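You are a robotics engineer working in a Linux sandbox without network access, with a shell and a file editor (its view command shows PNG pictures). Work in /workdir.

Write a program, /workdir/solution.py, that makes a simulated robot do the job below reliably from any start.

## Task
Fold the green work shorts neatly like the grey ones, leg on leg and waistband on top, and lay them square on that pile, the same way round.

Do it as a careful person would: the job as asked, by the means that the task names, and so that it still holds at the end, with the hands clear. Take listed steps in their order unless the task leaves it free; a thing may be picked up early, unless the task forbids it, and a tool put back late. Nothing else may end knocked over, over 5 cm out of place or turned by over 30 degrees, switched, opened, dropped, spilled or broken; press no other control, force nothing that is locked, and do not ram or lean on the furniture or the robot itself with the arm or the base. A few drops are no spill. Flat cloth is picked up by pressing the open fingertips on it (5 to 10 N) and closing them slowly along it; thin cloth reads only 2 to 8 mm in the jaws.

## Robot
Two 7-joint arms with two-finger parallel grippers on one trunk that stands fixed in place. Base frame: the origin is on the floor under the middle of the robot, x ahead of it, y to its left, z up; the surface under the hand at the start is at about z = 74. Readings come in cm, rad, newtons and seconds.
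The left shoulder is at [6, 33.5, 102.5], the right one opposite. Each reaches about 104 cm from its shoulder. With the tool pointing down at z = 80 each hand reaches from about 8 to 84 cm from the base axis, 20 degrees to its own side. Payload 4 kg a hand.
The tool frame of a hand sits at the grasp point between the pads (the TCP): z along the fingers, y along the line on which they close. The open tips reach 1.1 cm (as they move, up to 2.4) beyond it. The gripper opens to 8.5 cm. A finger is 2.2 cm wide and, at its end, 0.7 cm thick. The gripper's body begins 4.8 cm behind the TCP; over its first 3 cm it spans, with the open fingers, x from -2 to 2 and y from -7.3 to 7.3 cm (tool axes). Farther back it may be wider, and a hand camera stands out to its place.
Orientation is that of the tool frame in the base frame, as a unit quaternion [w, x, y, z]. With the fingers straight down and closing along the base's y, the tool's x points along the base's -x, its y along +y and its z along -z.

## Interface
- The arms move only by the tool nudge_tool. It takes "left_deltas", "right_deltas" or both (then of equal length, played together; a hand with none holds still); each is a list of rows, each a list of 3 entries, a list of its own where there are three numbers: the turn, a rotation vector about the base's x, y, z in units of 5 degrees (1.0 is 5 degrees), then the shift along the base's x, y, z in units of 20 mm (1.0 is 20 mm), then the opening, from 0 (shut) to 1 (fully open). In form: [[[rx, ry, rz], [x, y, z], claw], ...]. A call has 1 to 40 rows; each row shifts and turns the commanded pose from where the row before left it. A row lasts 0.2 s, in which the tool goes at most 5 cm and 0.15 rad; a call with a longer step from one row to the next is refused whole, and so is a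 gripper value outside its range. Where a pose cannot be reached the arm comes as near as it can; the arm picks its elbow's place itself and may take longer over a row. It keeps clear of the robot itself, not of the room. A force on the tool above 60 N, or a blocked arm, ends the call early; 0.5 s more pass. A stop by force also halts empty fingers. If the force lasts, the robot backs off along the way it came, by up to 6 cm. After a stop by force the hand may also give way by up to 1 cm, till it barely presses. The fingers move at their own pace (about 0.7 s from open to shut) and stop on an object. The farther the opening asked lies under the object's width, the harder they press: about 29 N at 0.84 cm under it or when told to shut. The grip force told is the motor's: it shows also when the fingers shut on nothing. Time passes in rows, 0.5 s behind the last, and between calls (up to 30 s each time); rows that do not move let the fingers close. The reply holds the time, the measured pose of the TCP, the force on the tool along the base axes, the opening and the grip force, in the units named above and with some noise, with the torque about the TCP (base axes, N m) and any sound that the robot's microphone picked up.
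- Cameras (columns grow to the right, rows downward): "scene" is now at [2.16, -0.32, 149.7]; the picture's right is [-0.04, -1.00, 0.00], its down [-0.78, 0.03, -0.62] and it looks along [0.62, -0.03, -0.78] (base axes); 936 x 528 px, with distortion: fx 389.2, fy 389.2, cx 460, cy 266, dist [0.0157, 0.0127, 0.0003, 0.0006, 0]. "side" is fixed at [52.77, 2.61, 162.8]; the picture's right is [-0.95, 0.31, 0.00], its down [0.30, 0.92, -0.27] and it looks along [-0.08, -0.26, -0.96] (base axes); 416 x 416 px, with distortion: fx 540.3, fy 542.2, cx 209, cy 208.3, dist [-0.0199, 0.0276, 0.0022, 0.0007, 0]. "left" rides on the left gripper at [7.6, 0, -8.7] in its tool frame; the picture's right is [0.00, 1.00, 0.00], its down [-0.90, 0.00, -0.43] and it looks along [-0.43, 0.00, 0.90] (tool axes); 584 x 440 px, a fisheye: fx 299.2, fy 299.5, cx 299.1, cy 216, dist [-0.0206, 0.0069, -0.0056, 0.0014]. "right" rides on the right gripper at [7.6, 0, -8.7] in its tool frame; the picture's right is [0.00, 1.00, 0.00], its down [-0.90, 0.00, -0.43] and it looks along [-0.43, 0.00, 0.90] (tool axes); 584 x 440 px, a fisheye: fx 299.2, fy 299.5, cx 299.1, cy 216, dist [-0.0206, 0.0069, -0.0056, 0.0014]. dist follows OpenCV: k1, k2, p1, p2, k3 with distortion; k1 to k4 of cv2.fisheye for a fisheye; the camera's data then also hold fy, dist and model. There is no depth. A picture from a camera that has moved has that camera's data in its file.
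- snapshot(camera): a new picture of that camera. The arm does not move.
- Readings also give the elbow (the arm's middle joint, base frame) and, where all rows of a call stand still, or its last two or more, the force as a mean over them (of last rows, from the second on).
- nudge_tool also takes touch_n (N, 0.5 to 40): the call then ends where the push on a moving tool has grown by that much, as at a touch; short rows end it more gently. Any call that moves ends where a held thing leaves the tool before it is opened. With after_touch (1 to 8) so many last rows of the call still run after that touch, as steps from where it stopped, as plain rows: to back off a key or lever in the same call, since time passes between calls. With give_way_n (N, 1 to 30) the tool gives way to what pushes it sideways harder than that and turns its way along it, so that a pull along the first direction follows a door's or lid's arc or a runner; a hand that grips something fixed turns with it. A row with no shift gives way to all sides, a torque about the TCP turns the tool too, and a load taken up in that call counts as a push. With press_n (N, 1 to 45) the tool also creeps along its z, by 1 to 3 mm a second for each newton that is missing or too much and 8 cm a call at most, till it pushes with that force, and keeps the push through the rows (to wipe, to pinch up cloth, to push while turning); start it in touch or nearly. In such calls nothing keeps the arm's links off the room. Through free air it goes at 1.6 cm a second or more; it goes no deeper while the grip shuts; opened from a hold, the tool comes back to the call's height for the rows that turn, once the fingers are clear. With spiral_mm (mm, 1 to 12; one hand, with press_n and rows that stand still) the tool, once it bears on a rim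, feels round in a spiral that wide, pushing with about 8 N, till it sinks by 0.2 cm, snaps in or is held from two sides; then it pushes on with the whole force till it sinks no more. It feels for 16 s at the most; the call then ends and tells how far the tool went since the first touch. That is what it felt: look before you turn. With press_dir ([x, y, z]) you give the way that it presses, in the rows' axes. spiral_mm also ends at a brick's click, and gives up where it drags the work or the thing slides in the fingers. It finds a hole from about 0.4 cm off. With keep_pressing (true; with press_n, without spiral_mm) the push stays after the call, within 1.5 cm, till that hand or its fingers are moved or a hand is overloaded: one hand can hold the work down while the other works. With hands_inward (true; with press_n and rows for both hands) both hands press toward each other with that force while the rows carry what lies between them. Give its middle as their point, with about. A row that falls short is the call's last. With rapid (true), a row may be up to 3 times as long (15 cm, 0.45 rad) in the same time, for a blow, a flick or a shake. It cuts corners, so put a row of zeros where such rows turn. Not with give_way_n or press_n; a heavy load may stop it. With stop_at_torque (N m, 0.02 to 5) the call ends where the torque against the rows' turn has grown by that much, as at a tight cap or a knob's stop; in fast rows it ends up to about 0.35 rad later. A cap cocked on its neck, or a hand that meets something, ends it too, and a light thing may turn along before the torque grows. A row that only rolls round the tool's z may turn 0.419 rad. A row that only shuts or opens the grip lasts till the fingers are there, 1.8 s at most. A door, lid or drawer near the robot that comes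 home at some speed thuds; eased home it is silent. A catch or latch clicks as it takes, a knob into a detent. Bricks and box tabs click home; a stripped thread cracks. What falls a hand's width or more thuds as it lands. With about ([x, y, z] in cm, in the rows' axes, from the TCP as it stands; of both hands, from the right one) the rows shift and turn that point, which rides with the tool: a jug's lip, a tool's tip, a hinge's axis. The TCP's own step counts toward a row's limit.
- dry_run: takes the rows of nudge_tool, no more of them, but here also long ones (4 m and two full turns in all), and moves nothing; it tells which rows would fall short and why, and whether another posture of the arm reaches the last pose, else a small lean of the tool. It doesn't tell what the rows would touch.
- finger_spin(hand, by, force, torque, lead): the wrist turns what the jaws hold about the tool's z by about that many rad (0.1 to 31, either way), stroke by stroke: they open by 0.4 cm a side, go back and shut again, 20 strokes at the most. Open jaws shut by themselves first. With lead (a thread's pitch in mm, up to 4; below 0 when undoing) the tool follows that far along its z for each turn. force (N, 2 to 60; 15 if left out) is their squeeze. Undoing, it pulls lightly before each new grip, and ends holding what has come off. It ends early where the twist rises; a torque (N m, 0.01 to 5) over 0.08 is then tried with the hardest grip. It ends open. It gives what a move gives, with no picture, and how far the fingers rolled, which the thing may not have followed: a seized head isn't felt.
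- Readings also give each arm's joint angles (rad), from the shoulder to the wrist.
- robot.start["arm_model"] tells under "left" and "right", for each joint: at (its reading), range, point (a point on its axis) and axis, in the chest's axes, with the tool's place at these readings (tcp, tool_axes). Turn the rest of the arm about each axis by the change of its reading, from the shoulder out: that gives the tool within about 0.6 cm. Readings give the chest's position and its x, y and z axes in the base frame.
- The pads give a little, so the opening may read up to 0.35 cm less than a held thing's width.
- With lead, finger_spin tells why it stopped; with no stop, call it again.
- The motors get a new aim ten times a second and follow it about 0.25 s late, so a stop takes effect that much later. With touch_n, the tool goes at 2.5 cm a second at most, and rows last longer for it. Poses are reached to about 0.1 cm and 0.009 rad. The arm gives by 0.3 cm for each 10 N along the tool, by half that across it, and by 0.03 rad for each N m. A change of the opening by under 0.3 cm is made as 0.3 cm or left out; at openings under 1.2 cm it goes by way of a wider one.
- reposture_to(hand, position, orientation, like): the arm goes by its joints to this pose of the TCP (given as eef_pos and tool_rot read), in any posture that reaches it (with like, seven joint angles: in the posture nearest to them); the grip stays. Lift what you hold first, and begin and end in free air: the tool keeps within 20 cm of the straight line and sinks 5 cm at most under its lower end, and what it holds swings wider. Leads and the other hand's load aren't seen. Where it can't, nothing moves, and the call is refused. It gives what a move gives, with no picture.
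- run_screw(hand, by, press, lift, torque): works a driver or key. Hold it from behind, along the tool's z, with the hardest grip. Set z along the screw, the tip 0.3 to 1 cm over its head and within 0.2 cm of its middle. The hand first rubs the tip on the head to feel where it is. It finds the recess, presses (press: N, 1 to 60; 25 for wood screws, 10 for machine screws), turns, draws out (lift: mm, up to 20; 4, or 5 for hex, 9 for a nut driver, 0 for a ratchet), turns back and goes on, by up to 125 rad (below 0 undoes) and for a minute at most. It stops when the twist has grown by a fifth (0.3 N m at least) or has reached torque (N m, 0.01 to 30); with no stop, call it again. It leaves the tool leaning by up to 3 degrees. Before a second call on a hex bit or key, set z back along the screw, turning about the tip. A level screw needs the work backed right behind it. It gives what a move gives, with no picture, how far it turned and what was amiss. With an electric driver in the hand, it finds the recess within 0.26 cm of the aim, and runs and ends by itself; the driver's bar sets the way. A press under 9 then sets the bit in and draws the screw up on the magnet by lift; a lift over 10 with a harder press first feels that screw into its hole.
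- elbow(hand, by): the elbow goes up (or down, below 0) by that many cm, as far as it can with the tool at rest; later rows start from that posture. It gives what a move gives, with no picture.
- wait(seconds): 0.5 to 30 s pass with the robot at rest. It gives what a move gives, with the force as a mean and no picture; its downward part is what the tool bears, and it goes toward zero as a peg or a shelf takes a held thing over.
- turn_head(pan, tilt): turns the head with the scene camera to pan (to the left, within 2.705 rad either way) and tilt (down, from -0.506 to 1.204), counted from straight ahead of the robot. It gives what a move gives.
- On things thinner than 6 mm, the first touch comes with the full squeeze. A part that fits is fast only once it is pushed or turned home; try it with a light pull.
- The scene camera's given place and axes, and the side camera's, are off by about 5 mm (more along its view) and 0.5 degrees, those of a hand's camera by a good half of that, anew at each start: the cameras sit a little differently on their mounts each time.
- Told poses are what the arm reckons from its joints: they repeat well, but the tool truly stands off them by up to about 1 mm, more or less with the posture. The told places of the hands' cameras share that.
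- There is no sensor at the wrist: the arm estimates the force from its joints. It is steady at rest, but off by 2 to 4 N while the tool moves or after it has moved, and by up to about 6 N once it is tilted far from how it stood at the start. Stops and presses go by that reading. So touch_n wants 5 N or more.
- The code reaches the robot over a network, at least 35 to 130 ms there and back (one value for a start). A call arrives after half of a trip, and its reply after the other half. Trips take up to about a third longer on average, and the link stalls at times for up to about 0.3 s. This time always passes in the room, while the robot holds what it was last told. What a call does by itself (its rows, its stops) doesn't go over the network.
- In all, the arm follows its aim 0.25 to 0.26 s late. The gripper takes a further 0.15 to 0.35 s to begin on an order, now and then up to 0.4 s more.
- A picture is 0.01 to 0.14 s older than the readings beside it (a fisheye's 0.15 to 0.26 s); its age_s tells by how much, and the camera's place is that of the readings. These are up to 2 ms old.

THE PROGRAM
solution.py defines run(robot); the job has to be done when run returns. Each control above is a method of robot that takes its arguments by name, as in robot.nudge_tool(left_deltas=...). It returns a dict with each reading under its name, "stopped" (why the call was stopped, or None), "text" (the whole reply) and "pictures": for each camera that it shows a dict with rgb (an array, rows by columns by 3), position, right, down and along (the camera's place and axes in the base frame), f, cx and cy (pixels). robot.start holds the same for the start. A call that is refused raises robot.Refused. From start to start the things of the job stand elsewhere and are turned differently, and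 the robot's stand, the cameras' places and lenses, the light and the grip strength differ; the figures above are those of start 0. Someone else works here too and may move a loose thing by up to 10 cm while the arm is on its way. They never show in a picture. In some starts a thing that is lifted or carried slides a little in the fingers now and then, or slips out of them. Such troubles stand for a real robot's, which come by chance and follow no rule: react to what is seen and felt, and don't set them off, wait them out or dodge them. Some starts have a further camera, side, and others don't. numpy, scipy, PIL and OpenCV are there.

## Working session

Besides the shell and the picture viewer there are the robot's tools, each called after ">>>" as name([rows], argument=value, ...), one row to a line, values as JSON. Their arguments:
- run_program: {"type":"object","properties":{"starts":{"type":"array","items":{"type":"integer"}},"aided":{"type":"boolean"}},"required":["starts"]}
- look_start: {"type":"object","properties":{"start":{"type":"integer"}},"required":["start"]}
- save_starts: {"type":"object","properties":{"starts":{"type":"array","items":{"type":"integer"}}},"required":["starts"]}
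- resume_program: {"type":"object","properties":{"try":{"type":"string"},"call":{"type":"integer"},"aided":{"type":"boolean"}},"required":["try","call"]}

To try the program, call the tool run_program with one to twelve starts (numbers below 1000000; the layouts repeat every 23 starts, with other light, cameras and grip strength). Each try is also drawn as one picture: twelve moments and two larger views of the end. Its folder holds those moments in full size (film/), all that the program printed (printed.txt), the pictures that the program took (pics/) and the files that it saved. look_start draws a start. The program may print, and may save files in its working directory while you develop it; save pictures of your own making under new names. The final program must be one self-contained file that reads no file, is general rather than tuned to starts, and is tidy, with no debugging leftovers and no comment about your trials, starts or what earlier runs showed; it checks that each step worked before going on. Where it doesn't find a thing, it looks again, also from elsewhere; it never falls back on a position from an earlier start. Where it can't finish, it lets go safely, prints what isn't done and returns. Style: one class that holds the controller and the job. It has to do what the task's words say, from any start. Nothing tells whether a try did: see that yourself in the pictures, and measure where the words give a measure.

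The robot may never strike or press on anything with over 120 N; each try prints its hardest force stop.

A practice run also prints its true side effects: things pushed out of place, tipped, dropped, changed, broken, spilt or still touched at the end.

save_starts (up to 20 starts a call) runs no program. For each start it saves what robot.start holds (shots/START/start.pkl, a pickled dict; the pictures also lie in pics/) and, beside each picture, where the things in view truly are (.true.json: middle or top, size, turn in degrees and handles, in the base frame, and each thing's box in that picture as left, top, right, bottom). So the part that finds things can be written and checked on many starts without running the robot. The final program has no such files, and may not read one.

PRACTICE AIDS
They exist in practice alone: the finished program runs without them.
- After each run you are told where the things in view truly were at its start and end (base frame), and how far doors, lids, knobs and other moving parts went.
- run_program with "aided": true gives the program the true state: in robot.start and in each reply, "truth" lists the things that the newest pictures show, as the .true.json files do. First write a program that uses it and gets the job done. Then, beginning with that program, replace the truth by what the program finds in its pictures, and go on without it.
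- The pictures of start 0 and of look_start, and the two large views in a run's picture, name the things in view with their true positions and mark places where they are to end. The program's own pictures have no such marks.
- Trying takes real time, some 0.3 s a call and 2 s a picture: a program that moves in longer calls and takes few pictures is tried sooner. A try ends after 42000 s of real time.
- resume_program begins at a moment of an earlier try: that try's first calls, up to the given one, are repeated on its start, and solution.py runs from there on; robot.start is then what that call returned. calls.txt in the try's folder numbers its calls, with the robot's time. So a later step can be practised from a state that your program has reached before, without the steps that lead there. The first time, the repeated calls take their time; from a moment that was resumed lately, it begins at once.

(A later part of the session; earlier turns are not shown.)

```bash
cd /workdir/dev/src; cat 00_head.py 10_motion.py 90_job.py
```

```text
"""Fold the green shorts like the grey ones and lay them square on their pile.

Lengths are in cm and angles in degrees, in the robot's base frame unless a name says otherwise.
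"""
import collections
import contextlib
import itertools

import cv2
import numpy as np
from scipy.ndimage import map_coordinates
from scipy.optimize import least_squares
from scipy.spatial import cKDTree
from scipy.spatial.transform import Rotation

HANDS = ("left", "right")
OTHER = {"left": "right", "right": "left"}
SIDE = {"left": 1, "right": -1}
SHOULDER = {"left": np.array([6.0, 33.5, 102.5]), "right": np.array([6.0, -33.5, 102.5])}
UPPER_ARM, FOREARM = 42.0, 31.4
ARM = 72.7                      # longest way from shoulder to wrist that is used
WRIST_TO_TIP = 33.35            # wrist centre to the shut fingertips
TCP_TO_TIP = 2.4
JAW = 8.5                       # widest opening
TABLE = 74.0                    # height of the table top
PILE = 77.2                     # height of the top of the pile
TRANSIT = 88.0                  # fingertips at this height pass over everything on the tables
SEAM = 44.0                     # span of hands that hold a side seam straight
DIAGONAL = 65.0                 # the most that the shorts hang down from one hand
WIDE = 8.0                      # opening from which a pinch gathers both legs
INSET = 2.3                     # way from the centre fold to the left hand's pinch
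PATIENCE = 1500.0               # seconds after which the job is given up
CELL = 0.2                      # grid of the close top views
VIEW_CELL = 0.5                 # grid of the views of the whole table and of hanging cloth

# One leg of the shorts as (way down from the waist, way out from the centre seam).
LEG = np.array([[0, 0], [0, 18.3], [4, 18.6], [14, 23.6], [26, 27.6], [34, 28.8], [45.5, 29.6], [45.5, 5], [30, 0]])
CORNER = {"left": LEG[1], "right": LEG[6]}      # the ends of the side seam, by the hand that takes them
LANDING = np.array([[15, 23], [29, -21]])       # where those of the lower leg come to lie, from the crease


class ShortsFolder:
    """Controller and job.

    A pose is [x, y, z, heading, lean x, lean y]: the place of the shut fingertips, the direction
    in which the hand's camera stands out (the jaws close across it) and the way the fingers lean.
    A frame is (origin, yaw). A shape is the top view of a piece of cloth (see shape_of).
    """

    def __init__(self, robot):
        self.robot = robot
        self.reading = robot.start
        self.heading = {hand: self.away(hand, self.reading[hand + "_eef_pos"])
                        - side * np.degrees(self.reading[hand + "_joint angles"][6]) for hand, side in SIDE.items()}
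        self.opening = {hand: JAW for hand in HANDS}
        self.held = {}              # direction of the cloth in each hand's jaws from its heading; newest grip last
        self.table = None           # frame at the table's near left corner
        self.table_width = None
        self.pile = None            # measures of the pile (see measure_parcel)
        self.work = None            # frame on the free part of the table, square to it
        self.crease = None          # frame at the middle of the line on which leg is to be folded onto leg
        self.leg = None             # frame at the middle of the waist, with the first axis down the legs
        self.allowance = np.zeros(3)        # ahead, aside and yaw by which to aim off the pile, after a miss
        self.drop = 0.0             # how far the shorts last hung down between the hands
        self.gaze = None
        self.fallback = self.take_corner    # the step to go back to after a setback with empty hands
        self.misses = 0             # setbacks since the last good grip
        self.tries = collections.Counter()      # how often each step has been begun

    # ---------------------------------------------------------------- geometry

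    @staticmethod
    def unit(angle):
        return np.array([np.cos(np.radians(angle)), np.sin(np.radians(angle))])

    @staticmethod
    def bearing(vector):
        return float(np.degrees(np.arctan2(vector[1], vector[0])))

    @staticmethod
    def wrap(angle, about=0.0):
        return (angle - about + 180) % 360 - 180 + about

    def out_of(self, frame, points):
        """Base coordinates of points given in a frame."""
        origin, yaw = frame
        return origin + np.asarray(points, float) @ np.array([self.unit(yaw), self.unit(yaw + 90)])

    def into(self, frame, points):
        """A frame's coordinates of points given in the base frame."""
        origin, yaw = frame
        return (np.asarray(points, float)[..., :2] - origin) @ np.array([self.unit(yaw), self.unit(yaw + 90)]).T

    def spot(self, frame, ahead, aside, height):
        return np.array([*self.out_of(frame, [ahead, aside]), height])

    # ------------------------------------------------------------------ motion

    @staticmethod
    def tilt_of(pose):
        return Rotation.from_rotvec(np.radians([pose[5], -pose[4], 0]))

    def turn_of(self, pose):
        return self.tilt_of(pose) * Rotation.from_euler("xz", [180, pose[3]], degrees=True)

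    def axis_of(self, pose):
        return self.tilt_of(pose).apply([0, 0, -1])

    def pose_now(self, hand):
        w, x, y, z = self.reading[hand + "_tool_rot"]
        turn = Rotation.from_quat([x, y, z, w])
        axis = turn.apply([0, 0, 1])
        lean = np.degrees(np.arccos(np.clip(-axis[2], -1, 1))) * self.unit(self.bearing(axis))
        pose = np.array([*(self.reading[hand + "_eef_pos"] + TCP_TO_TIP * axis), 0, *lean])
        pose[3] = self.wrap(self.bearing((self.tilt_of(pose).inv() * turn).apply([1, 0, 0])), self.heading[hand])
        return pose

    def away(self, hand, point):
        """Direction from a hand's shoulder to a point."""
        return self.bearing(np.asarray(point)[:2] - SHOULDER[hand][:2])

    @staticmethod
    def strain(hand, point, axes):
        """How awkward it is for an arm to have its fingertips at a point, for each direction of the fingers."""
        wrists = np.asarray(point) - WRIST_TO_TIP * axes - SHOULDER[hand]
        span = np.linalg.norm(wrists, axis=1)
        at_wrist, at_shoulder = (np.arccos(np.clip((span ** 2 + near ** 2 - far ** 2) / (2 * span * near), -1, 1))
                                 for near, far in ((FOREARM, UPPER_ARM), (UPPER_ARM, FOREARM)))
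        bend = np.degrees(np.arccos(np.clip((axes * wrists).sum(1) / span, -1, 1)) - at_wrist)
        steep = np.degrees(np.arcsin(wrists[:, 2] / span) + at_shoulder) - 78       # the elbow would flip over the shoulder
        cost = 4 * steep.clip(0) + 8 * (span - ARM + 1.9).clip(0) + 2 * (15 - bend).clip(0)
        return np.where((span > ARM) | (span < 27) | (bend > 83) | (bend < 6), np.inf, cost)

    def least_lean(self, hand, point, direction, preferred=0.0):
        """The lean toward a direction, nearest to the preferred one, that reaches a point; or None."""
        leans = np.arange(-60.0, 100.0)
        axes = np.column_stack([np.outer(np.sin(np.radians(leans)), self.unit(direction)), -np.cos(np.radians(leans))])
        cost = abs(leans - preferred) + self.strain(hand, point, axes)
        return leans[cost.argmin()] if cost.min() < np.inf else None

    def in_reach(self, hand, point, most=85.0):
        lean = self.least_lean(hand, point, self.away(hand, point))
        return lean is not None and lean <= most

    def pose_at(self, hand, point, heading, preferred=0.0):
        """The most upright pose in reach at a point."""
        direction = self.away(hand, point)
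        lean = self.least_lean(hand, point, direction, preferred)
        if lean is None:
            raise RuntimeError(f"the {hand} hand cannot reach {np.round(point).tolist()}")
        return np.array([*point, heading, *(lean * self.unit(direction))])

    def pose_on(self, hand, point, heading, give=90.0, preferred=0.0, reverse=0.0):
        """A pose with both fingertips level at a point, near a heading or (at a cost) its reverse: as
        far points need a lean, and that only goes across the jaws, the heading may give way."""
        direction, options = self.away(hand, point), []
        for change, flip in itertools.product(np.arange(-give, give + 1, 5.0), (0, 1)):
            turned = self.wrap(heading + change + 180 * flip, direction)
            lean = self.least_lean(hand, point, turned, preferred) if abs(turned - direction) < 110 else None
            if lean is not None and -35 <= lean <= 58:
                pose = np.array([*point, turned, *(lean * self.unit(turned))])
                pose[2] += 1.1 * abs(np.sin(np.radians(lean)))
                if self.clear_of_room(pose):
                    options.append((abs(lean - preferred) + 0.7 * abs(change) + 0.02 * abs(turned - direction) + reverse * flip, pose))
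        if not options:
            raise RuntimeError(f"the {hand} hand cannot get at {np.round(point).tolist()}")
        return min(options, key=lambda option: option[0])[1]

    def skeleton(self, hand, pose):
        """Points along the middle of an arm with its elbow up, and how far its wrist is bent down or aside."""
        shoulder, axis = SHOULDER[hand], self.axis_of(pose)
        wrist = pose[:3] - WRIST_TO_TIP * axis
        span = np.linalg.norm(wrist - shoulder)
        pitch = (np.arcsin((wrist[2] - shoulder[2]) / span)
                 + np.arccos(min(1, (span ** 2 + UPPER_ARM ** 2 - FOREARM ** 2) / (2 * span * UPPER_ARM))))
        elbow = shoulder + UPPER_ARM * np.array([*np.cos(pitch) * self.unit(self.away(hand, wrist)), np.sin(pitch)])
        forearm = (wrist - elbow) / FOREARM
        bent_up = axis[2] > forearm[2] and abs(self.wrap(self.bearing(axis) - self.bearing(forearm))) < 25
        return (np.vstack([np.linspace(a, b, 12) for a, b in ((shoulder, elbow), (elbow, wrist), (wrist, pose[:3]))]),
                np.degrees(np.arccos(min(1, axis @ forearm))) * (-1 if bent_up else 1))

    @staticmethod
    def gap(arm, other):
        return np.linalg.norm(arm[:, None] - other, axis=2).min()

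    def roomiest(self, options):
        """Of poses for each hand, given as (cost, pose), the pair that best keeps the arms apart
        and the wrists bent: a straight wrist makes the elbow swing."""
        def cost(pair):
            (left_cost, left_arm, _), (right_cost, right_arm, _) = pair
            return left_cost + right_cost + 40 * max(0, 15.5 - self.gap(left_arm, right_arm))

        rated = [[(own + 0.5 * np.linalg.norm(pose[4:]) + 5 * max(0, 34 - bend), arm, pose)
                  for own, pose in options[hand] for arm, bend in [self.skeleton(hand, pose)]] for hand in HANDS]
        return {hand: pose for hand, (*_, pose) in zip(HANDS, min(itertools.product(*rated), key=cost))}

    def clear_of_room(self, pose):
        """Whether the hand stays off the wall on the right and off the higher, crowded table on the left."""
        body = [[x, y, z] for x, half, depths in ((2, 7.3, (-7, -10)), (-2, 7.3, (-7, -10)), (10, 4.5, (-10, -13)),
                                                 (-4.5, 4.5, (-12, -20)), (0, 5, (0,)))
                for y in (-half, half) for z in depths]
        points = pose[:3] + self.turn_of(pose).apply(body)
        aside = self.into(self.table, points)[:, 1]
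        return bool(((aside < 0) | (points[:, 2] > TRANSIT - 1)).all() and aside.min() > -self.table_width)

    def nudge(self, rows, **options):
        try:
            self.reading = self.robot.nudge_tool(**{hand + "_deltas": part for hand, part in rows.items()}, **options)
        except self.robot.Refused as refusal:
            raise RuntimeError(f"a move was refused: {refusal}") from None
        for hand in rows:
            self.heading[hand] = self.pose_now(hand)[3]

    def move(self, paths, pace=4.7, rest=0, **options):
        """Take hands through poses, in step with each other, at most so many cm a row."""
        paths = {hand: np.atleast_2d(path) for hand, path in paths.items()}
        tracks = {hand: [self.pose_now(hand)] for hand in paths}
        for index, stride in enumerate(np.broadcast_to(pace, len(next(iter(paths.values()))))):
            count = 1
            for hand, path in paths.items():
                change = path[index] - tracks[hand][-1]
                lean = np.linalg.norm(change[4:])
                turn = np.radians(np.hypot(abs(change[3]) + 0.5 * lean, lean))
                count = max(count, (np.linalg.norm(change[:3]) + TCP_TO_TIP * np.radians(lean)) / stride, turn / (0.42 if "rapid" in options else 0.14))
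            for hand, path in paths.items():
                tracks[hand] += [self.drawn_in(hand, pose) for pose in np.linspace(tracks[hand][-1], path[index], int(np.ceil(count)) + 1)[1:]]
        tracks = {hand: track + track[-1:] * rest for hand, track in tracks.items()}
        done, stops, length = 0, 0, len(next(iter(tracks.values()))) - 1
        while done < length:
            last = length if length - done <= 40 else done + 20
            self.heading.update({hand: track[last][3] for hand, track in tracks.items()})
            self.nudge({hand: self.rows_of(hand, track[done:last + 1]) for hand, track in tracks.items()}, **options)
            self.check_hold()
            misses = np.max([np.linalg.norm(np.array(track)[done:last + 1, :3] - self.pose_now(hand)[:3], axis=1)
                             for hand, track in tracks.items()], axis=0)
            if self.reading["stopped"] and "touch_n" in options:
                return
            reached = last if misses[-1] < 1.5 else done + int(misses.argmin())
            stops += bool(self.reading["stopped"])
            hit = self.reading["stopped"] and "arm was blocked;" not in self.reading["stopped"]      # a bare block is a lagging joint
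            if hit or stops > 1 or reached == done or misses.min() > 5:
                raise RuntimeError(f"a move fell {misses[-1]:.0f} cm short ({self.reading['stopped']})")
            done = reached
            if done < last:
                length += 1
                for hand, track in tracks.items():
                    self.heading[hand] = track[done][3]
                    track[done:done + 1] = np.linspace(self.pose_now(hand), track[done + 1], 3)[:2]

    def drawn_in(self, hand, pose):
        """A pose on the way, moved toward the shoulder if it is out of reach."""
        wrist = pose[:3] - WRIST_TO_TIP * self.axis_of(pose) - SHOULDER[hand]
        return pose - np.r_[wrist * max(0, 1 - ARM / np.linalg.norm(wrist)), 0, 0, 0]

    def rows_of(self, hand, track):
        turns = [self.turn_of(pose) for pose in track]
        places = [pose[:3] - TCP_TO_TIP * self.axis_of(pose) for pose in track]
        return [[(np.degrees((turns[i + 1] * turns[i].inv()).as_rotvec()) / 5).tolist(),
                 ((places[i + 1] - places[i]) / 2).tolist(), self.opening[hand] / JAW] for i in range(len(track) - 1)]

    def stay(self, hands, rows=1, **options):
        """Rows without motion, in which the jaws go to their opening or the hands press."""
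        self.nudge({hand: [[[0, 0, 0], [0, 0, 0], self.opening[hand] / JAW]] * rows for hand in hands}, **options)

    def check_hold(self):
        empty = [hand for hand in self.held if self.reading[hand + "_finger_gap"] < 0.09]
        for hand in empty:
            del self.held[hand]
        if empty:
            raise RuntimeError(f"the {empty[0]} hand has no cloth")

    @staticmethod
    def raised(pose, by):
        return pose + np.array([0, 0, by, 0, 0, 0])

    def travel(self, goals):
        """Take empty hands to poses, rising first where they are low."""
        paths = {}
        for hand, goal in goals.items():
            now = self.pose_now(hand)
            far = np.linalg.norm(goal[:2] - now[:2]) > 12
            paths[hand] = [self.raised(now, max(0, (TRANSIT if far else min(goal[2], TRANSIT)) - now[2])), goal]
        self.move(paths)

    def release(self, hands, opening=5.0):
        self.opening.update({hand: opening for hand in hands})
        for hand in hands:
            self.held.pop(hand, None)
        self.stay(hands)

    def lift(self, by):
        self.move({hand: self.raised(self.pose_now(hand), by) for hand in self.held})

    def park(self):
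        """Put the empty hands beside the place of work, out of the head camera's way."""
        points = {hand: self.spot(self.work, 2, 43 * SIDE[hand], 100) for hand in HANDS if hand not in self.held}
        goals = {hand: self.pose_at(hand, point, self.away(hand, point)) for hand, point in points.items()
                 if np.linalg.norm(self.pose_now(hand)[:3] - point) > 3}
        if goals:
            self.travel(goals)
            self.untwist(goals)

    def untwist(self, hands, inward=1.7):
        """Bring arms whose elbow has gone over the shoulder, or too far in or out, back to the plain posture."""
        for hand in hands:
            joints, place = self.reading[hand + "_joint angles"], self.reading[hand + "_eef_pos"]
            if joints[1] < 0 or not -1.7 < joints[2] < inward or abs(joints[4]) > 1.7:
                away = self.away(hand, place)
                first, last = -SIDE[hand] * np.radians([away, self.heading[hand] - away])
                try:
                    self.reading = self.robot.reposture_to(hand=hand, position=place, orientation=self.reading[hand + "_tool_rot"],
                                                           like=[float(first), 0.3, 0.0, 1.7, 0.0, 1.2, float(last)])
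                except self.robot.Refused:
                    pass

    def look(self, name):
        """A camera's picture and data, with a mask of where its own fingers don't block its view."""
        camera = dict(self.robot.snapshot(camera=name)["pictures"][name])
        camera["clear"] = np.ones(camera["rgb"].shape[:2], np.uint8)
        if name in HANDS:
            pose, inner = self.pose_now(name), self.reading[name + "_finger_gap"] / 2 - 0.3
            for spans in (((-1.3, 1.3), (inner, inner + 2.2), (0.2, -4)), ((-1.3, 1.3), (-inner, -inner - 2.2), (0.2, -4)),
                          ((-2, 2), (inner, 7.5), (-4, -7)), ((-2, 2), (-inner, -7.5), (-4, -7)), ((-2, 2), (-8, 8), (-6.5, -9))):
                corners = pose[:3] + self.turn_of(pose).apply(list(itertools.product(*spans)))
                cv2.fillConvexPoly(camera["clear"], cv2.convexHull(np.int32(self.project(camera, corners))), 0)
        return camera

    def turn_head(self, point):
        if self.gaze is None or np.linalg.norm(self.gaze - point) > 8:
            self.gaze = np.array(point)
            self.reading = self.robot.turn_head(pan=float(np.radians(self.bearing(point))),
                                                tilt=float(min(1.2, np.arctan2(149 - point[2], np.hypot(*point[:2])))))

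    def overview(self, height=TABLE + 0.6):
        """The shorts as the head camera sees them."""
        for ahead, aside in ((20, -5), (25, -35), (45, 10)):
            middle = self.spot(self.work, ahead, aside, TABLE)
            self.turn_head(middle)
            shape = self.shape_of(self.look("scene"), "green", middle, 65, height)
            if shape and shape["area"] > 100:
                return shape
        raise RuntimeError("the shorts are not in sight")

    def viewpoint(self, hand, point, heading, distance):
        """The most upright pose from which the hand's camera has a point in plain view."""
        options = []
        for lean in range(-45, 70, 3):
            pose = np.array([0, 0, 0, heading, *(lean * self.unit(self.away(hand, point)))])
            pose[:3] = point - self.turn_of(pose).apply([7.6 - 0.17 * distance, 0, distance - 11.1])
            strain = self.strain(hand, pose[:3], self.axis_of(pose)[None])[0] if self.clear_of_room(pose) else np.inf
            options.append((abs(lean - 6) + strain, pose))
        cost, pose = min(options, key=lambda option: option[0])
        if cost == np.inf:
            raise RuntimeError(f"the {hand} hand cannot look at {np.round(point).tolist()}")
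        return pose

    def inspect(self, hand, colour, point, height, heading=None, radius=34):
        """A piece of cloth as a hand's camera sees it from above."""
        self.travel({hand: self.viewpoint(hand, [*point, height], self.away(hand, point) if heading is None else heading, 37)})
        shape = self.shape_of(self.look(hand), colour, point, radius, height)
        if shape is None and colour == "green":
            raise RuntimeError("the shorts are not where they were")
        return shape

    # ------------------------------------------------------------------- grips

    @staticmethod
    def shortening(opening):
        """How much shorter the fingers are at an opening than when shut."""
        return TCP_TO_TIP + 3.28 - np.sqrt(5.72 ** 2 - (opening / 2 - 0.55) ** 2)

    def ground(self, point):
        """Height of what the fingers would land on at a point."""
        ahead, aside = self.into(self.pile["frame"], point)
        return PILE if -3 < ahead < self.pile["length"] + 3 and -3 < -aside < self.pile["width"] + 3 else TABLE

    def touch_pose(self, hand, point, heading, opening, height, **limits):
        """The pose in which open fingertips are at a height over the ground at a point."""
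        pose = self.pose_on(hand, [*point, self.ground(point) + height], heading, **limits)
        pose[2] += self.shortening(opening) * self.axis_of(pose)[2]
        return pose

    def hover_over(self, pose):
        return self.raised(pose + np.r_[-10 * self.axis_of(pose), 0, 0, 0], 4)

    def shut_on_cloth(self, poses, press=7.0):
        """Press open fingertips down and close them along the cloth."""
        self.move(poses, pace=4)
        self.stay(poses, 3 if max(pose[2] for pose in poses.values()) < PILE else 12, press_n=press, press_dir=[0, 0, -1])
        self.opening.update({hand: 0.0 for hand in poses})
        for _ in range(2):
            self.stay(poses, press_n=press, press_dir=[0, 0, -1])
            if not self.reading["stopped"]:
                break

    def pinch_tips(self, tips, opening=5.0, inside=1.6, **limits):
        """Take tips of the cloth, given for each hand as (point, way inward), after a close look."""
        def pose_for(hand, heading=None, give=90.0):
            point, inward = tips[hand]
            pose = self.touch_pose(hand, point + inside * self.unit(inward), inward + 180 if heading is None else heading,
                                   opening, 0.7, give=give, **limits)
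            if any(self.gap(self.skeleton(hand, pose)[0], self.skeleton(other, self.pose_now(other))[0]) < 12 for other in self.held):
                raise RuntimeError("the tip of the cloth lies too near the other arm")
            return pose

        self.opening.update({hand: opening for hand in tips})
        unsure = list(tips)
        for _ in range(3):
            self.travel({hand: self.hover_over(pose_for(hand)) for hand in unsure})
            expected = {hand: tips[hand][0] for hand in unsure}
            tips.update({hand: self.tip_of(self.close_view(hand, point, 18), near=point, within=11) for hand, point in expected.items()})
            self.note("tip", *[x for hand in unsure for x in (expected[hand], *tips[hand])])
            unsure = [hand for hand in unsure if np.linalg.norm(tips[hand][0] - expected[hand]) > 3.5]
            if not unsure:
                break
        poses = {hand: pose_for(hand) for hand in tips}
        poses.update({hand: pose_for(hand, self.heading[hand], 30) for hand in tips if abs(poses[hand][3] - self.heading[hand]) > 60})
        self.move({hand: self.raised(pose, 5) for hand, pose in poses.items()})
        self.shut_on_cloth(poses)
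        self.held.update({hand: tips[hand][1] - pose[3] for hand, pose in poses.items()})
        self.check_hold()
        self.misses = 0

    def close_view(self, hand, point, radius):
        """The part of the shorts that a hand's camera sees around a point."""
        shape = self.shape_of(self.look(hand), "green", point, radius, self.ground(point) + 0.6)
        if shape is None:
            raise RuntimeError("the cloth is not where it was")
        return shape

    def holding(self, hand, point, cloth, lean=0.0):
        """A pose at a point in which the cloth runs out of the jaws in a given direction."""
        direction = self.away(hand, point)
        heading = self.wrap(cloth - self.held[hand], self.wrap(self.heading[hand], direction))
        return self.pose_at(hand, point, float(np.clip(heading, direction - 125, direction + 125)), lean)

    def bar(self, frame, ahead, aside, height, span, rise=0.0):
        """Places for both hands, a span apart across a frame, the right one higher by a rise;
        they come back from a given distance ahead as far as their reach needs."""
        half = np.sqrt(span ** 2 - rise ** 2) / 2
        for shortened in np.arange(ahead, ahead - 60, -1.0):
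            points = {hand: self.spot(frame, shortened, aside + side * half, height - side * rise / 2) for hand, side in SIDE.items()}
            if all(self.in_reach(hand, point) for hand, point in points.items()):
                return points
        raise RuntimeError("the hands cannot both reach the place")

    def carry(self, stations, back=0.0, **options):
        """Move what both hands hold through places. The cloth leaves each pair of jaws toward the
        other hand, turned back toward the robot by a given angle."""
        poses = [self.roomiest({hand: [(0, self.holding(hand, points[hand], self.bearing(points[OTHER[hand]] - points[hand]) - side * back, lean))
                                       for lean in range(0, 41, 5)] for hand, side in SIDE.items()}) for points in stations]
        self.move({hand: [pair[hand] for pair in poses] for hand in HANDS}, **options)

    def span(self):
        return float(np.linalg.norm(self.pose_now("left")[:3] - self.pose_now("right")[:3]))

    # --------------------------------------------------------------------- job

    def note(self, *values):
        pass

    def do(self, step):
        return step()

    def recover(self):
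        """Go on from whatever the hands still hold."""
        self.misses += 1
        if self.crease is None:
            return self.survey
        empty = [hand for hand in HANDS if hand not in self.held]
        if empty:
            self.release(empty)
        for hand in empty:
            if self.pose_now(hand)[2] < TRANSIT:
                with contextlib.suppress(RuntimeError):
                    self.move({hand: self.hover_over(self.pose_now(hand))})
        if self.held:
            self.fallback = self.take_corner
            return self.take_lowest
        return self.fallback if self.misses < 3 else self.take_corner

    def run(self):
        step = self.survey
        while step and self.reading["clock"] < PATIENCE and self.misses < 8:
            self.tries[step.__name__] += 1
            try:
                step = self.do(step)
            except RuntimeError as trouble:
                print(f"Setback: {trouble}.")
                step = self.recover
        if step:
            print("Not done: the green shorts don't lie neatly folded on the pile.")
        for last in ([self.put_down] if self.held else []) + [lambda: self.release(HANDS)] + ([self.park] if self.work else []):
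            try:
                last()
            except RuntimeError as trouble:
                print(f"While letting go: {trouble}.")


def run(robot):
    ShortsFolder(robot).run()
```

```bash
cd /workdir/dev/src; cat 20_sight.py
```

```text
    # ------------------------------------------------------------------- sight

    @staticmethod
    def project(camera, points):
        """Pixels at which a camera sees points."""
        offset = np.asarray(points, float) - np.asarray(camera["position"])
        x, y, z = (offset @ np.asarray(camera[axis]) for axis in ("right", "down", "along"))
        k = list(camera.get("dist", [0] * 5))
        if camera.get("model") == "fisheye":
            radius = np.maximum(np.hypot(x, y), 1e-9)
            angle = np.arctan2(radius, z)
            scale = angle * np.polyval([*k[3::-1], 1], angle ** 2) / radius
            u, v = x * scale, y * scale
        else:
            a, b = x / np.maximum(z, 1e-3), y / np.maximum(z, 1e-3)
            r2 = np.minimum(a * a + b * b, 9)
            scale = np.polyval([k[4], k[1], k[0], 1], r2)
            u = a * scale + 2 * k[2] * a * b + k[3] * (r2 + 2 * a * a)
            v = b * scale + k[2] * (r2 + 2 * b * b) + 2 * k[3] * a * b
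        return np.stack([camera["cx"] + camera["f"] * u, camera["cy"] + camera.get("fy", camera["f"]) * v], -1)

    @staticmethod
    def colours(camera):
        """Masks of table top, green and grey. A camera's colour cast shifts all hues alike, so the
        table's hue is found as the one from which the other two lie at their known distances."""
        red, green, blue = np.log(cv2.GaussianBlur(camera["rgb"].astype(np.float32), (0, 0), 1.0) + 2).transpose(2, 0, 1)
        tint, cool, lit = red + blue - 2 * green, blue - red, green > np.log(40)
        counts = np.histogram2d(tint[lit], cool[lit], 200, [[-1, 1], [-1, 1]])[0]
        common = np.log1p(cv2.GaussianBlur(counts, (0, 0), 2.0) / 10)
        score = (2 * common + np.roll(common, 25, 0) + np.roll(common, (-11, -21), (0, 1)))[76:99, 48:100]
        best = (np.array(np.unravel_index(score.argmax(), score.shape)) + [76.5, 48.5]) / 100 - 1
        tint, cool = tint - best[0], cool - best[1]
        beige = (abs(tint) < 0.06) & (abs(cool) < 0.08) & lit
        light = green - np.median(green[beige] if beige.any() else green)
        return {"table": beige & (light > -0.45),
                "green": (tint < -0.11) & (tint > -0.55) & (abs(cool) < 0.25) & (green > np.log(22)),
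                "grey": (tint > 0.02) & (cool > 0.11) & (light < 0.1)}

    def sample(self, camera, image, points):
        """An image's values at a grid of points in space."""
        pixels = np.clip(self.project(camera, points), -10, 1e4).astype(np.float32)
        return cv2.remap(image.astype(np.float32), pixels[..., 0], pixels[..., 1], cv2.INTER_LINEAR)

    def top_view(self, camera, image, corner, size, height, cell=CELL):
        """An image resampled on a level plane; rows run along x and columns along y from a corner."""
        steps = np.arange(0, size, cell)
        x, y = np.meshgrid(corner[0] + steps, corner[1] + steps, indexing="ij")
        return self.sample(camera, image, np.dstack([x, y, np.full_like(x, height)])), np.dstack([x, y])

    @staticmethod
    def largest(mask):
        """The largest blob of a mask, with its holes filled, and its outline as (row, column)."""
        mask = cv2.morphologyEx(mask.astype(np.uint8), cv2.MORPH_OPEN, np.ones((3, 3), np.uint8))
        outlines = cv2.findContours(mask, cv2.RETR_EXTERNAL, cv2.CHAIN_APPROX_NONE)[0]
        if not outlines:
            return mask, np.zeros((0, 2))
        outline = max(outlines, key=cv2.contourArea)
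        return cv2.drawContours(np.zeros_like(mask), [outline], -1, 1, -1), outline[:, 0, ::-1].astype(float)

    def shape_of(self, camera, colour, centre, radius, height):
        """Top view of the largest thing of a colour on the table around a centre, or None."""
        corner = np.asarray(centre[:2], float) - radius
        view, grid = self.top_view(camera, self.colours(camera)[colour], corner, 2 * radius, height)
        ahead, aside = self.into(self.table, grid).transpose(2, 0, 1)
        mask, outline = self.largest((view > 0.5) & (ahead > -3) & (aside < 0.5) & (aside > 2.5 - self.table_width))
        if mask.sum() * CELL ** 2 < 6:
            return None
        depth = cv2.distanceTransform(mask, cv2.DIST_L2, 5) - cv2.distanceTransform(1 - mask, cv2.DIST_L2, 5)
        hidden = np.uint8(self.top_view(camera, camera["clear"], corner, 2 * radius, height)[0] < 0.5)
        hidden[[0, -1]] = hidden[:, [0, -1]] = 1
        seen = cv2.dilate(hidden, np.ones((5, 5), np.uint8))[tuple(np.int32(outline).T)] == 0
        if seen.sum() < 10:
            return None
        return {"camera": camera, "corner": corner, "cells": grid[mask > 0], "edge": corner + outline[seen] * CELL,
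                "cover": grid[(mask | hidden) > 0], "area": mask.sum() * CELL ** 2,
                "depth": cv2.GaussianBlur(np.float64(depth) * CELL, (0, 0), 1.0)}

    @staticmethod
    def depth_in(shape, points):
        """How far points lie inside a shape (below 0: outside)."""
        return map_coordinates(shape["depth"], ((np.atleast_2d(points) - shape["corner"]) / CELL).T, order=1, mode="nearest")

    def tip_of(self, shape, direction=None, near=None, within=np.inf):
        """A sharp tip of a shape as (point, way inward): the one that stands out in a direction,
        else the one near a point, else the sharpest of all."""
        edge, cells = shape["edge"], shape["cover"]
        around = cKDTree(cells)
        score = -30 * around.query_ball_point(edge, 2.9, return_length=True) * CELL ** 2 / (np.pi * 2.9 ** 2)
        if direction is not None:
            score += edge @ self.unit(direction)
        if near is not None:
            distance = np.linalg.norm(edge - near, axis=1)
            if distance.min() > within:
                raise RuntimeError("the cloth is not where it was")
            score -= np.where(distance > within, np.inf, 0.7 * distance * (direction is None))
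        point = edge[score.argmax()]
        return point, self.bearing(cells[around.query_ball_point(point, 3.0)].mean(0) - point)

    def silhouette(self):
        """The hanging shorts as the head camera sees them: cells as (way down from the hands, way
        to the left of their middle), in the upright plane through the hands."""
        hands = [hand for hand in HANDS if hand in self.held]
        tips = np.array([self.pose_now(hand)[:3] for hand in hands])
        middle = tips.mean(0)
        across = self.bearing(tips[0] - tips[1]) if len(tips) == 2 else self.bearing(middle) + 90
        self.turn_head(middle - [0, 0, 32])
        camera = self.look("scene")
        down, aside = np.meshgrid(np.arange(-4, 80, VIEW_CELL), np.arange(-45, 45, VIEW_CELL), indexing="ij")
        points = middle + np.dstack([aside[..., None] * self.unit(across), -down])
        mask, _ = self.largest(self.sample(camera, self.colours(camera)["green"], points) > 0.5)
        cells = np.column_stack([down[mask > 0], aside[mask > 0]])
        for hand, offset in zip(hands, (tips[:, :2] - middle[:2]) @ self.unit(across)):
            if (np.linalg.norm(cells - [0, offset], axis=1) < 40 / len(hands)).sum() * VIEW_CELL ** 2 < 15:
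                del self.held[hand]
                raise RuntimeError(f"the shorts don't hang from the {hand} hand")
        return cells

    def edge_line(self, points, direction):
        """Direction and one point of the straight line along which most of the points lie."""
        if len(points) < 10:
            raise RuntimeError("the folded shorts have no straight edge")
        dx, dy, x, y = cv2.fitLine(np.float32(points), cv2.DIST_HUBER, 0.3, 0.01, 0.01).ravel()
        return (self.bearing([dx, dy]) - direction + 90) % 180 - 90 + direction, np.array([x, y], float)

    def find_table(self, cameras):
        """Take the frame and width of the table under the green shorts from pictures; tell whether they show them."""
        corner = np.array([0.0, -130.0])
        top, green = np.max([[self.top_view(camera, masks[colour], corner, 240, TABLE, VIEW_CELL)[0] for colour in ("table", "green")]
                             for camera, masks in zip(cameras, map(self.colours, cameras))], axis=0) > 0.5
        solid, heap = (cv2.morphologyEx(np.uint8(mask), cv2.MORPH_OPEN, np.ones((11, 11), np.uint8)) for mask in (top | green, green))
        parts = cv2.connectedComponents(solid)[1]
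        part = np.bincount(parts[self.largest(heap)[0] > 0], minlength=1).argmax()
        mask, outline = self.largest(parts == part)
        if part == 0 or mask.sum() * VIEW_CELL ** 2 < 4000:
            return False
        edge = corner + outline * VIEW_CELL
        turns = np.arange(-45, 45, 0.5)
        piles = [sum((np.bincount(np.int32(axis - axis.min())) ** 2).sum() for axis in self.into((0, yaw), edge).T)
                 for yaw in turns]
        yaw = turns[np.argmax(piles)]
        ahead, aside = self.into((0, yaw), edge).T
        front = ahead < np.percentile(ahead, 3) + 80
        sides = []
        for values, within in ((ahead[front], 25), (-aside[front], 25), (aside, 8)):
            values = values[values < np.percentile(values, 2) + within]
            mode = values.min() + np.convolve(np.bincount(np.int32(values - values.min())), [1, 1]).argmax()
            on_line = values[abs(values - mode) < 2]
            if len(on_line) * VIEW_CELL < 45:
                return False
            sides.append(np.median(on_line))
        self.table = (self.out_of((0, yaw), [sides[0], -sides[1]]), yaw)
        self.table_width = -sides[1] - sides[2]
        return 90 < self.table_width < 110

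    def measure_parcel(self, shape, yaw=None):
        """Measures of folded shorts: a frame at the corner where their two folds meet, with the
        first axis toward the waistband, and their length and width. Without a yaw to start from,
        the gap between waistband and hems tells which way round they lie."""
        edge = shape["edge"]
        if yaw is None:
            yaw = min(cv2.minAreaRect(np.float32(edge))[2] + np.arange(4) * 90,
                      key=lambda turn: (edge @ self.unit(turn - 45)).max() - shape["cells"].mean(0) @ self.unit(turn - 45))
        for _ in range(3):
            ahead, aside = self.into((0, yaw), edge).T
            along, across = (ahead - ahead.min()) / np.ptp(ahead), (aside.max() - aside) / np.ptp(aside)
            side_yaw, side = self.edge_line(edge[(across < 0.25) & (abs(along - 0.5) < 0.36)], yaw)
            fold_yaw, fold = self.edge_line(edge[(along < 0.25) & (abs(across - 0.46) < 0.33)], yaw + 90)
            yaw = (side_yaw + fold_yaw - 90) / 2
        frame = (self.out_of((0, yaw), [fold @ self.unit(yaw), side @ self.unit(yaw + 90)]), self.wrap(yaw))
        ahead, aside = self.into(frame, edge).T
        band = (ahead > 0.7 * ahead.max()) & (aside < -2.5) & (aside > -14)
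        return {"frame": frame, "length": float(np.median(ahead[band])) if band.any() else 0.0,
                "width": float(-np.percentile(aside, 2)), "skew": fold_yaw - 90 - side_yaw}

    def fit_leg(self, shape, frame):
        """Fit one leg's outline to a shape, from a first guess of its frame. Gives the frame and,
        for each stretch of the outline, how far inside the shape its points lie."""
        stretches = [np.linspace(a, b, 3 + int(np.linalg.norm(a - b) / 1.5))[1:-1] for a, b in zip(LEG, np.roll(LEG, -1, 0))]
        points = np.vstack(stretches)
        fit = least_squares(lambda p: self.depth_in(shape, self.out_of((p[:2], p[2]), points)),
                            [*frame[0], frame[1]], loss="soft_l1", f_scale=0.5, x_scale=[1, 1, 2])
        frame = (fit.x[:2], fit.x[2])
        return frame, [self.depth_in(shape, self.out_of(frame, stretch)) for stretch in stretches]
```

```bash
cd /workdir/dev/src; cat 30_spread.py
```

```text
    # ------------------------------------------------------------------ survey

    def survey(self):
        """Find the table and the pile, and choose the place of work."""
        cameras = [self.robot.start["pictures"]["scene"]]
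        for apart, point in ((41, [55, -14]), (18, [50, -40]), (41, [55, 15]), (18, [35, -50])):
            self.move({hand: self.pose_at(hand, [38, apart * side, 96], (apart - 21) * side) for hand, side in SIDE.items()})
            self.untwist(HANDS)
            self.turn_head(np.array([*point, TABLE]))
            cameras.append(self.look("scene"))
            if self.find_table(cameras):
                break
        else:
            raise RuntimeError("the table with the shorts is not in sight")
        self.measure_pile(*self.out_of(self.table, [[23, 25 - self.table_width], [50, 30 - self.table_width], [25, -45]]))
        self.crease = self.choose_crease()
        ahead, aside = self.into(self.table, self.crease[0])
        self.work = (self.out_of(self.table, [min(ahead, 14), aside]), self.table[1])
        self.note("work", self.into(self.table, self.crease[0]), self.crease[1] - self.table[1], self.runway(self.crease)[1],
                  "pile", self.into(self.table, self.pile["frame"][0]), self.pile["frame"][1] - self.table[1])
        return self.take_corner

    def measure_pile(self, *places):
        """Look for the pile at places with the right hand's camera, and measure it from right above."""
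        self.opening["right"] = JAW
        for middle in places:
            for _ in range(4):
                shape = self.inspect("right", "grey", middle, PILE, self.table[1])
                if shape is None or shape["area"] < 200:
                    break
                expected, middle = middle, shape["cells"].mean(0)
                if np.linalg.norm(middle - expected) < 5:
                    self.pile = self.measure_parcel(shape)
                    return
        raise RuntimeError("the pile is not in sight")

    def runway(self, crease):
        """The line along which the shorts are trailed onto the table, as a frame at its near end,
        and its length. It runs at a slant, which draws the hem of the lower leg out sideways."""
        frame, steps = (self.out_of(crease, [-9, 0]), crease[1] - 28), np.arange(60.0)
        distances = [np.linalg.norm(self.out_of(frame, np.column_stack([steps, np.full_like(steps, side * SEAM / 2)]))
                                    - SHOULDER[hand][:2], axis=1) for hand, side in SIDE.items()]
        return frame, steps[np.max(distances, axis=0) < 97].max(initial=0)

    def choose_crease(self):
        """The frame in which the spread shorts are on the free table and best within reach."""
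        pile = self.into(self.table, self.pile["frame"][0])[1]

        def score(crease):
            ends = {hand: self.out_of(crease, [-9, 21 * side]) for hand, side in SIDE.items()}
            waist, hem = (self.into(self.table, self.out_of(crease, points)) for points in ([[0, 23], [18, 23]], [[0, -23], [30, -25]]))
            margins = [waist[0, 0] - 5, hem[0, 0] - 5, *(-6 - waist[:, 1]), *(hem[:, 1] - pile), (self.runway(crease)[1] - 46) / 3,
                       *((end[0] - 20) / 2 for end in ends.values()),
                       *((np.linalg.norm(end - SHOULDER[hand][:2]) - 22) / 2 for hand, end in ends.items()),
                       (99 - np.linalg.norm(self.out_of(crease, [30, -23]) - SHOULDER["right"][:2])) / 2]
            return -np.exp(-np.array(margins)).sum()

        return max(((self.out_of(self.table, [ahead, pile / 2 + aside]), self.table[1] + turn)
                    for turn in range(0, 21, 2) for ahead in range(6, 24) for aside in range(-8, 1)), key=score)

    # --------------------------------------------------------------- spreading

    def take_corner(self):
        """Take the sharpest tip of the shorts that is easy to get at, however they lie; with the
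        left hand unless it is far for that one or on the pile's side. Later tries go deeper into
        the cloth, where a narrow pinch takes the top layer alone."""
        def hand_for(point, most):
            return "left" if self.into(self.pile["frame"], middle)[1] > 0 and self.in_reach("left", [*point, TABLE], most) else "right"

        self.fallback = self.take_corner
        self.park()
        middle = self.overview(TABLE + 3)["cells"].mean(0)
        shape = self.inspect(hand_for(middle, 35), "green", middle, self.ground(middle) + 0.7, radius=40)
        ahead, aside = self.into(self.table, shape["edge"]).T
        distance = np.min([np.linalg.norm(shape["edge"] - shoulder[:2], axis=1) for shoulder in SHOULDER.values()], axis=0)
        easy = (ahead > 2) & (aside < -7) & (distance < 96)
        if easy.any():
            shape["edge"] = shape["edge"][easy]
        tip, attempt = self.tip_of(shape), self.tries["take_corner"] % 3
        if hand_for(tip[0], 48) != hand_for(middle, 35):
            self.park()
        opening, inside = (4.2 + 0.5 * attempt, 4.2) if self.ground(middle) == PILE else [(6.2, 3.9), (4.2, 0.9), (5.2, 2.4)][attempt]
        self.pinch_tips({hand_for(tip[0], 48): tip}, opening, inside)
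        return self.take_lowest

    def hang(self, hand, wanted):
        """Let the shorts hang from one hand over the place on the table that is nearest to the
        wanted one and in reach of both hands; gives that place and how far down they hang."""
        def cost(place):
            own, other = (np.linalg.norm(self.out_of(self.table, place) - SHOULDER[name][:2]) for name in (hand, OTHER[hand]))
            return np.linalg.norm(np.subtract(place, wanted)) + 20 * max(0, own - 93, other - 88)

        if OTHER[hand] in self.held:
            self.release([OTHER[hand]])
        self.park()
        now, place = self.pose_now(hand), np.array(min(itertools.product(range(16, 46), range(-50, -17)), key=cost))
        top = self.holding(hand, self.spot(self.table, *place, 146), self.table[1] - 90 * SIDE[hand])
        rise = self.pose_at(hand, [*(now[:2] + top[:2]) / 2, max(now[2] + 5, 108)], now[3])
        self.move({hand: [self.raised(now, 5), rise, top] if now[2] < 120 else top}, rest=2)
        return place, min(self.silhouette()[:, 0].max(), DIAGONAL)

    def trail(self, hand, places):
        """Take one hand through places over the table, with the cloth trailing behind it."""
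        points = [self.spot(self.table, *place) for place in places]
        behind = self.bearing(points[0] - points[-1])
        self.move({hand: [self.holding(hand, point, behind) for point in points]}, pace=4.2)
        return behind

    def take_lowest(self):
        """Let the shorts hang from the newest grip, trail their lowest tip on the table and take it.
        The hand goes farther than it sinks, so that the tip doesn't stay tucked under."""
        if self.tries["take_lowest"] % 6 == 0 or self.misses > 1:
            return self.put_down
        hand = list(self.held)[-1]
        start, length = self.hang(hand, (42, -34 - 16 * SIDE[hand]))
        ends = np.column_stack([np.arange(16, 40), np.full(24, min(start[1] + 40 * SIDE[hand], -7))])
        end = ends[np.linalg.norm(self.out_of(self.table, ends) - SHOULDER[hand][:2], axis=1).clip(0, 44).argmax()]
        touch, drop = TABLE + length + 2 - 5 * self.misses, np.clip(np.linalg.norm(end - start) - 15, 27, 30)
        behind = self.trail(hand, [(*start, touch), (*(start + end) / 2, touch - 0.38 * drop), (*end, max(touch - drop, 92))])
        tip = self.tip_of(self.overview(), (behind + self.wrap(self.table[1] - 90 * SIDE[hand], behind)) / 2,
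                          near=self.out_of(self.table, start), within=26)
        self.pinch_tips({OTHER[hand]: tip}, inside=1.6 if self.tries["take_lowest"] % 3 else 3.5)
        return self.stretch

    def stretch(self):
        """Draw the two tips apart: how far the cloth sags between them and to which side its bulk
        hangs tell which corners they are."""
        first = np.clip(self.span(), 24, 34)
        self.lift(4)
        self.carry([self.bar(self.work, 26, 0, 135, first)])
        self.carry([self.bar(self.work, 26, 0, 135, SEAM - 1)], pace=1.5, rest=2, touch_n=12)
        if self.span() < SEAM - 3:
            return self.take_lowest
        down, aside = self.silhouette().T
        sag, self.drop = down[abs(aside) < 4].min(initial=50), down.max()
        taut = sag < 5
        self.note("drape", self.span(), sag, down.max(), aside[down > min(32, down.max() - 1)].mean(), len(down) / 4)
        if self.drop < (50 if taut else 42) or len(down) * VIEW_CELL ** 2 < (1200 if taut else 850):
            return self.take_lowest
        bulk = aside[down > 32].mean()
        if taut:
            return self.turn_over if bulk > -3 else self.hand_over
        if abs(bulk) < 4.5 and sag > 10:
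            return self.take_waist
        return self.take_apex if bulk > 0 else self.hand_over

    def lay_roughly(self, hand, least_slant):
        """Trail what hangs between the hands onto the table and free a hand; gives the trail's far end
        and direction. It is as near, as slanted and as short as that hand needs to reach there."""
        def on_trail(ahead, slant, way, aside=0.0):
            return self.out_of((self.out_of(self.work, [ahead, 23]), self.work[1] - slant), [way, aside])

        def cost(choice):
            ahead, slant, way = choice
            beyond = np.linalg.norm(on_trail(*choice, -5 - 6 * SIDE[hand]) - SHOULDER[hand][:2]) - 90
            return 10 * max(0, beyond) + slant - 3 * way - ahead

        span, nearest = self.span() - 2, 8 - self.into(self.table, self.work[0])[0]
        ahead, slant, way = min(itertools.product(np.linspace(4, nearest, 4), range(least_slant, 60, 5), range(26, 41, 2)), key=cost)
        self.note("rough", ahead, slant, way)
        drop = 1.4 * way - 16
        stations = [self.bar((on_trail(ahead, slant, share * way), self.work[1] - share * np.clip(2 * slant - 50, 0, 40)), 0, -span / 2, height, span)
                    for share, height in ((0.75, 133), (1, 123), (0.9, 123 - 0.2 * drop), (0.38, 123 - 0.7 * drop), (0, 123 - drop))]
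        stations[-1][hand][2] = 83
        stations.append({name: np.array([*point[:2], 83]) for name, point in stations[-1].items()})
        self.carry(stations, pace=4.2)
        self.release([hand])
        return on_trail(ahead, slant, way, -5 - 6 * SIDE[hand]), self.work[1] - slant

    def take_apex(self):
        """Held by a waist corner (left) and the far hem corner, the shorts hang in a point: the other hem corner."""
        if self.tries["take_apex"] % 3 == 0:
            return self.take_lowest
        end, direction = self.lay_roughly("right", 25)
        self.note("end", end)
        self.pinch_tips({"right": self.tip_of(self.overview(), direction + 25, near=end, within=16)}, opening=5.5, inside=1.8)
        return self.stretch

    def take_waist(self):
        """Held by both hem corners, the shorts hang with the waist down."""
        if self.tries["take_waist"] % 3 == 0:
            return self.take_lowest
        end, direction = self.lay_roughly("left", 0)
        self.note("end", end)
        self.park()
        self.pinch_tips({"left": self.tip_of(self.overview(), direction + 50, near=end, within=22)})
        return self.stretch

    def put_down(self):
        """Let the shorts sink onto the free table in a heap, for a fresh start."""
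        hand = list(self.held)[-1]
        place, _ = self.hang(hand, (38, -34))
        self.trail(hand, [(*place, 135), (22, -28, TABLE + 5)])
        self.release([hand])
        return self.take_corner

    def hand_over(self):
        """The right hand has a waist corner: lay it down for the left hand."""
        (ahead, aside), length = self.hang("right", (45, -38))
        self.trail("right", [(ahead, aside, TABLE + length), (min(ahead, 35), -22, 110), (26, -30, 92), (18, -42, TABLE + 1.5)])
        corner = self.pose_now("right")[:2]
        self.release(["right"])
        self.park()
        self.pinch_tips({"left": self.tip_of(self.overview(), near=corner, within=10)})
        return self.take_lowest
```

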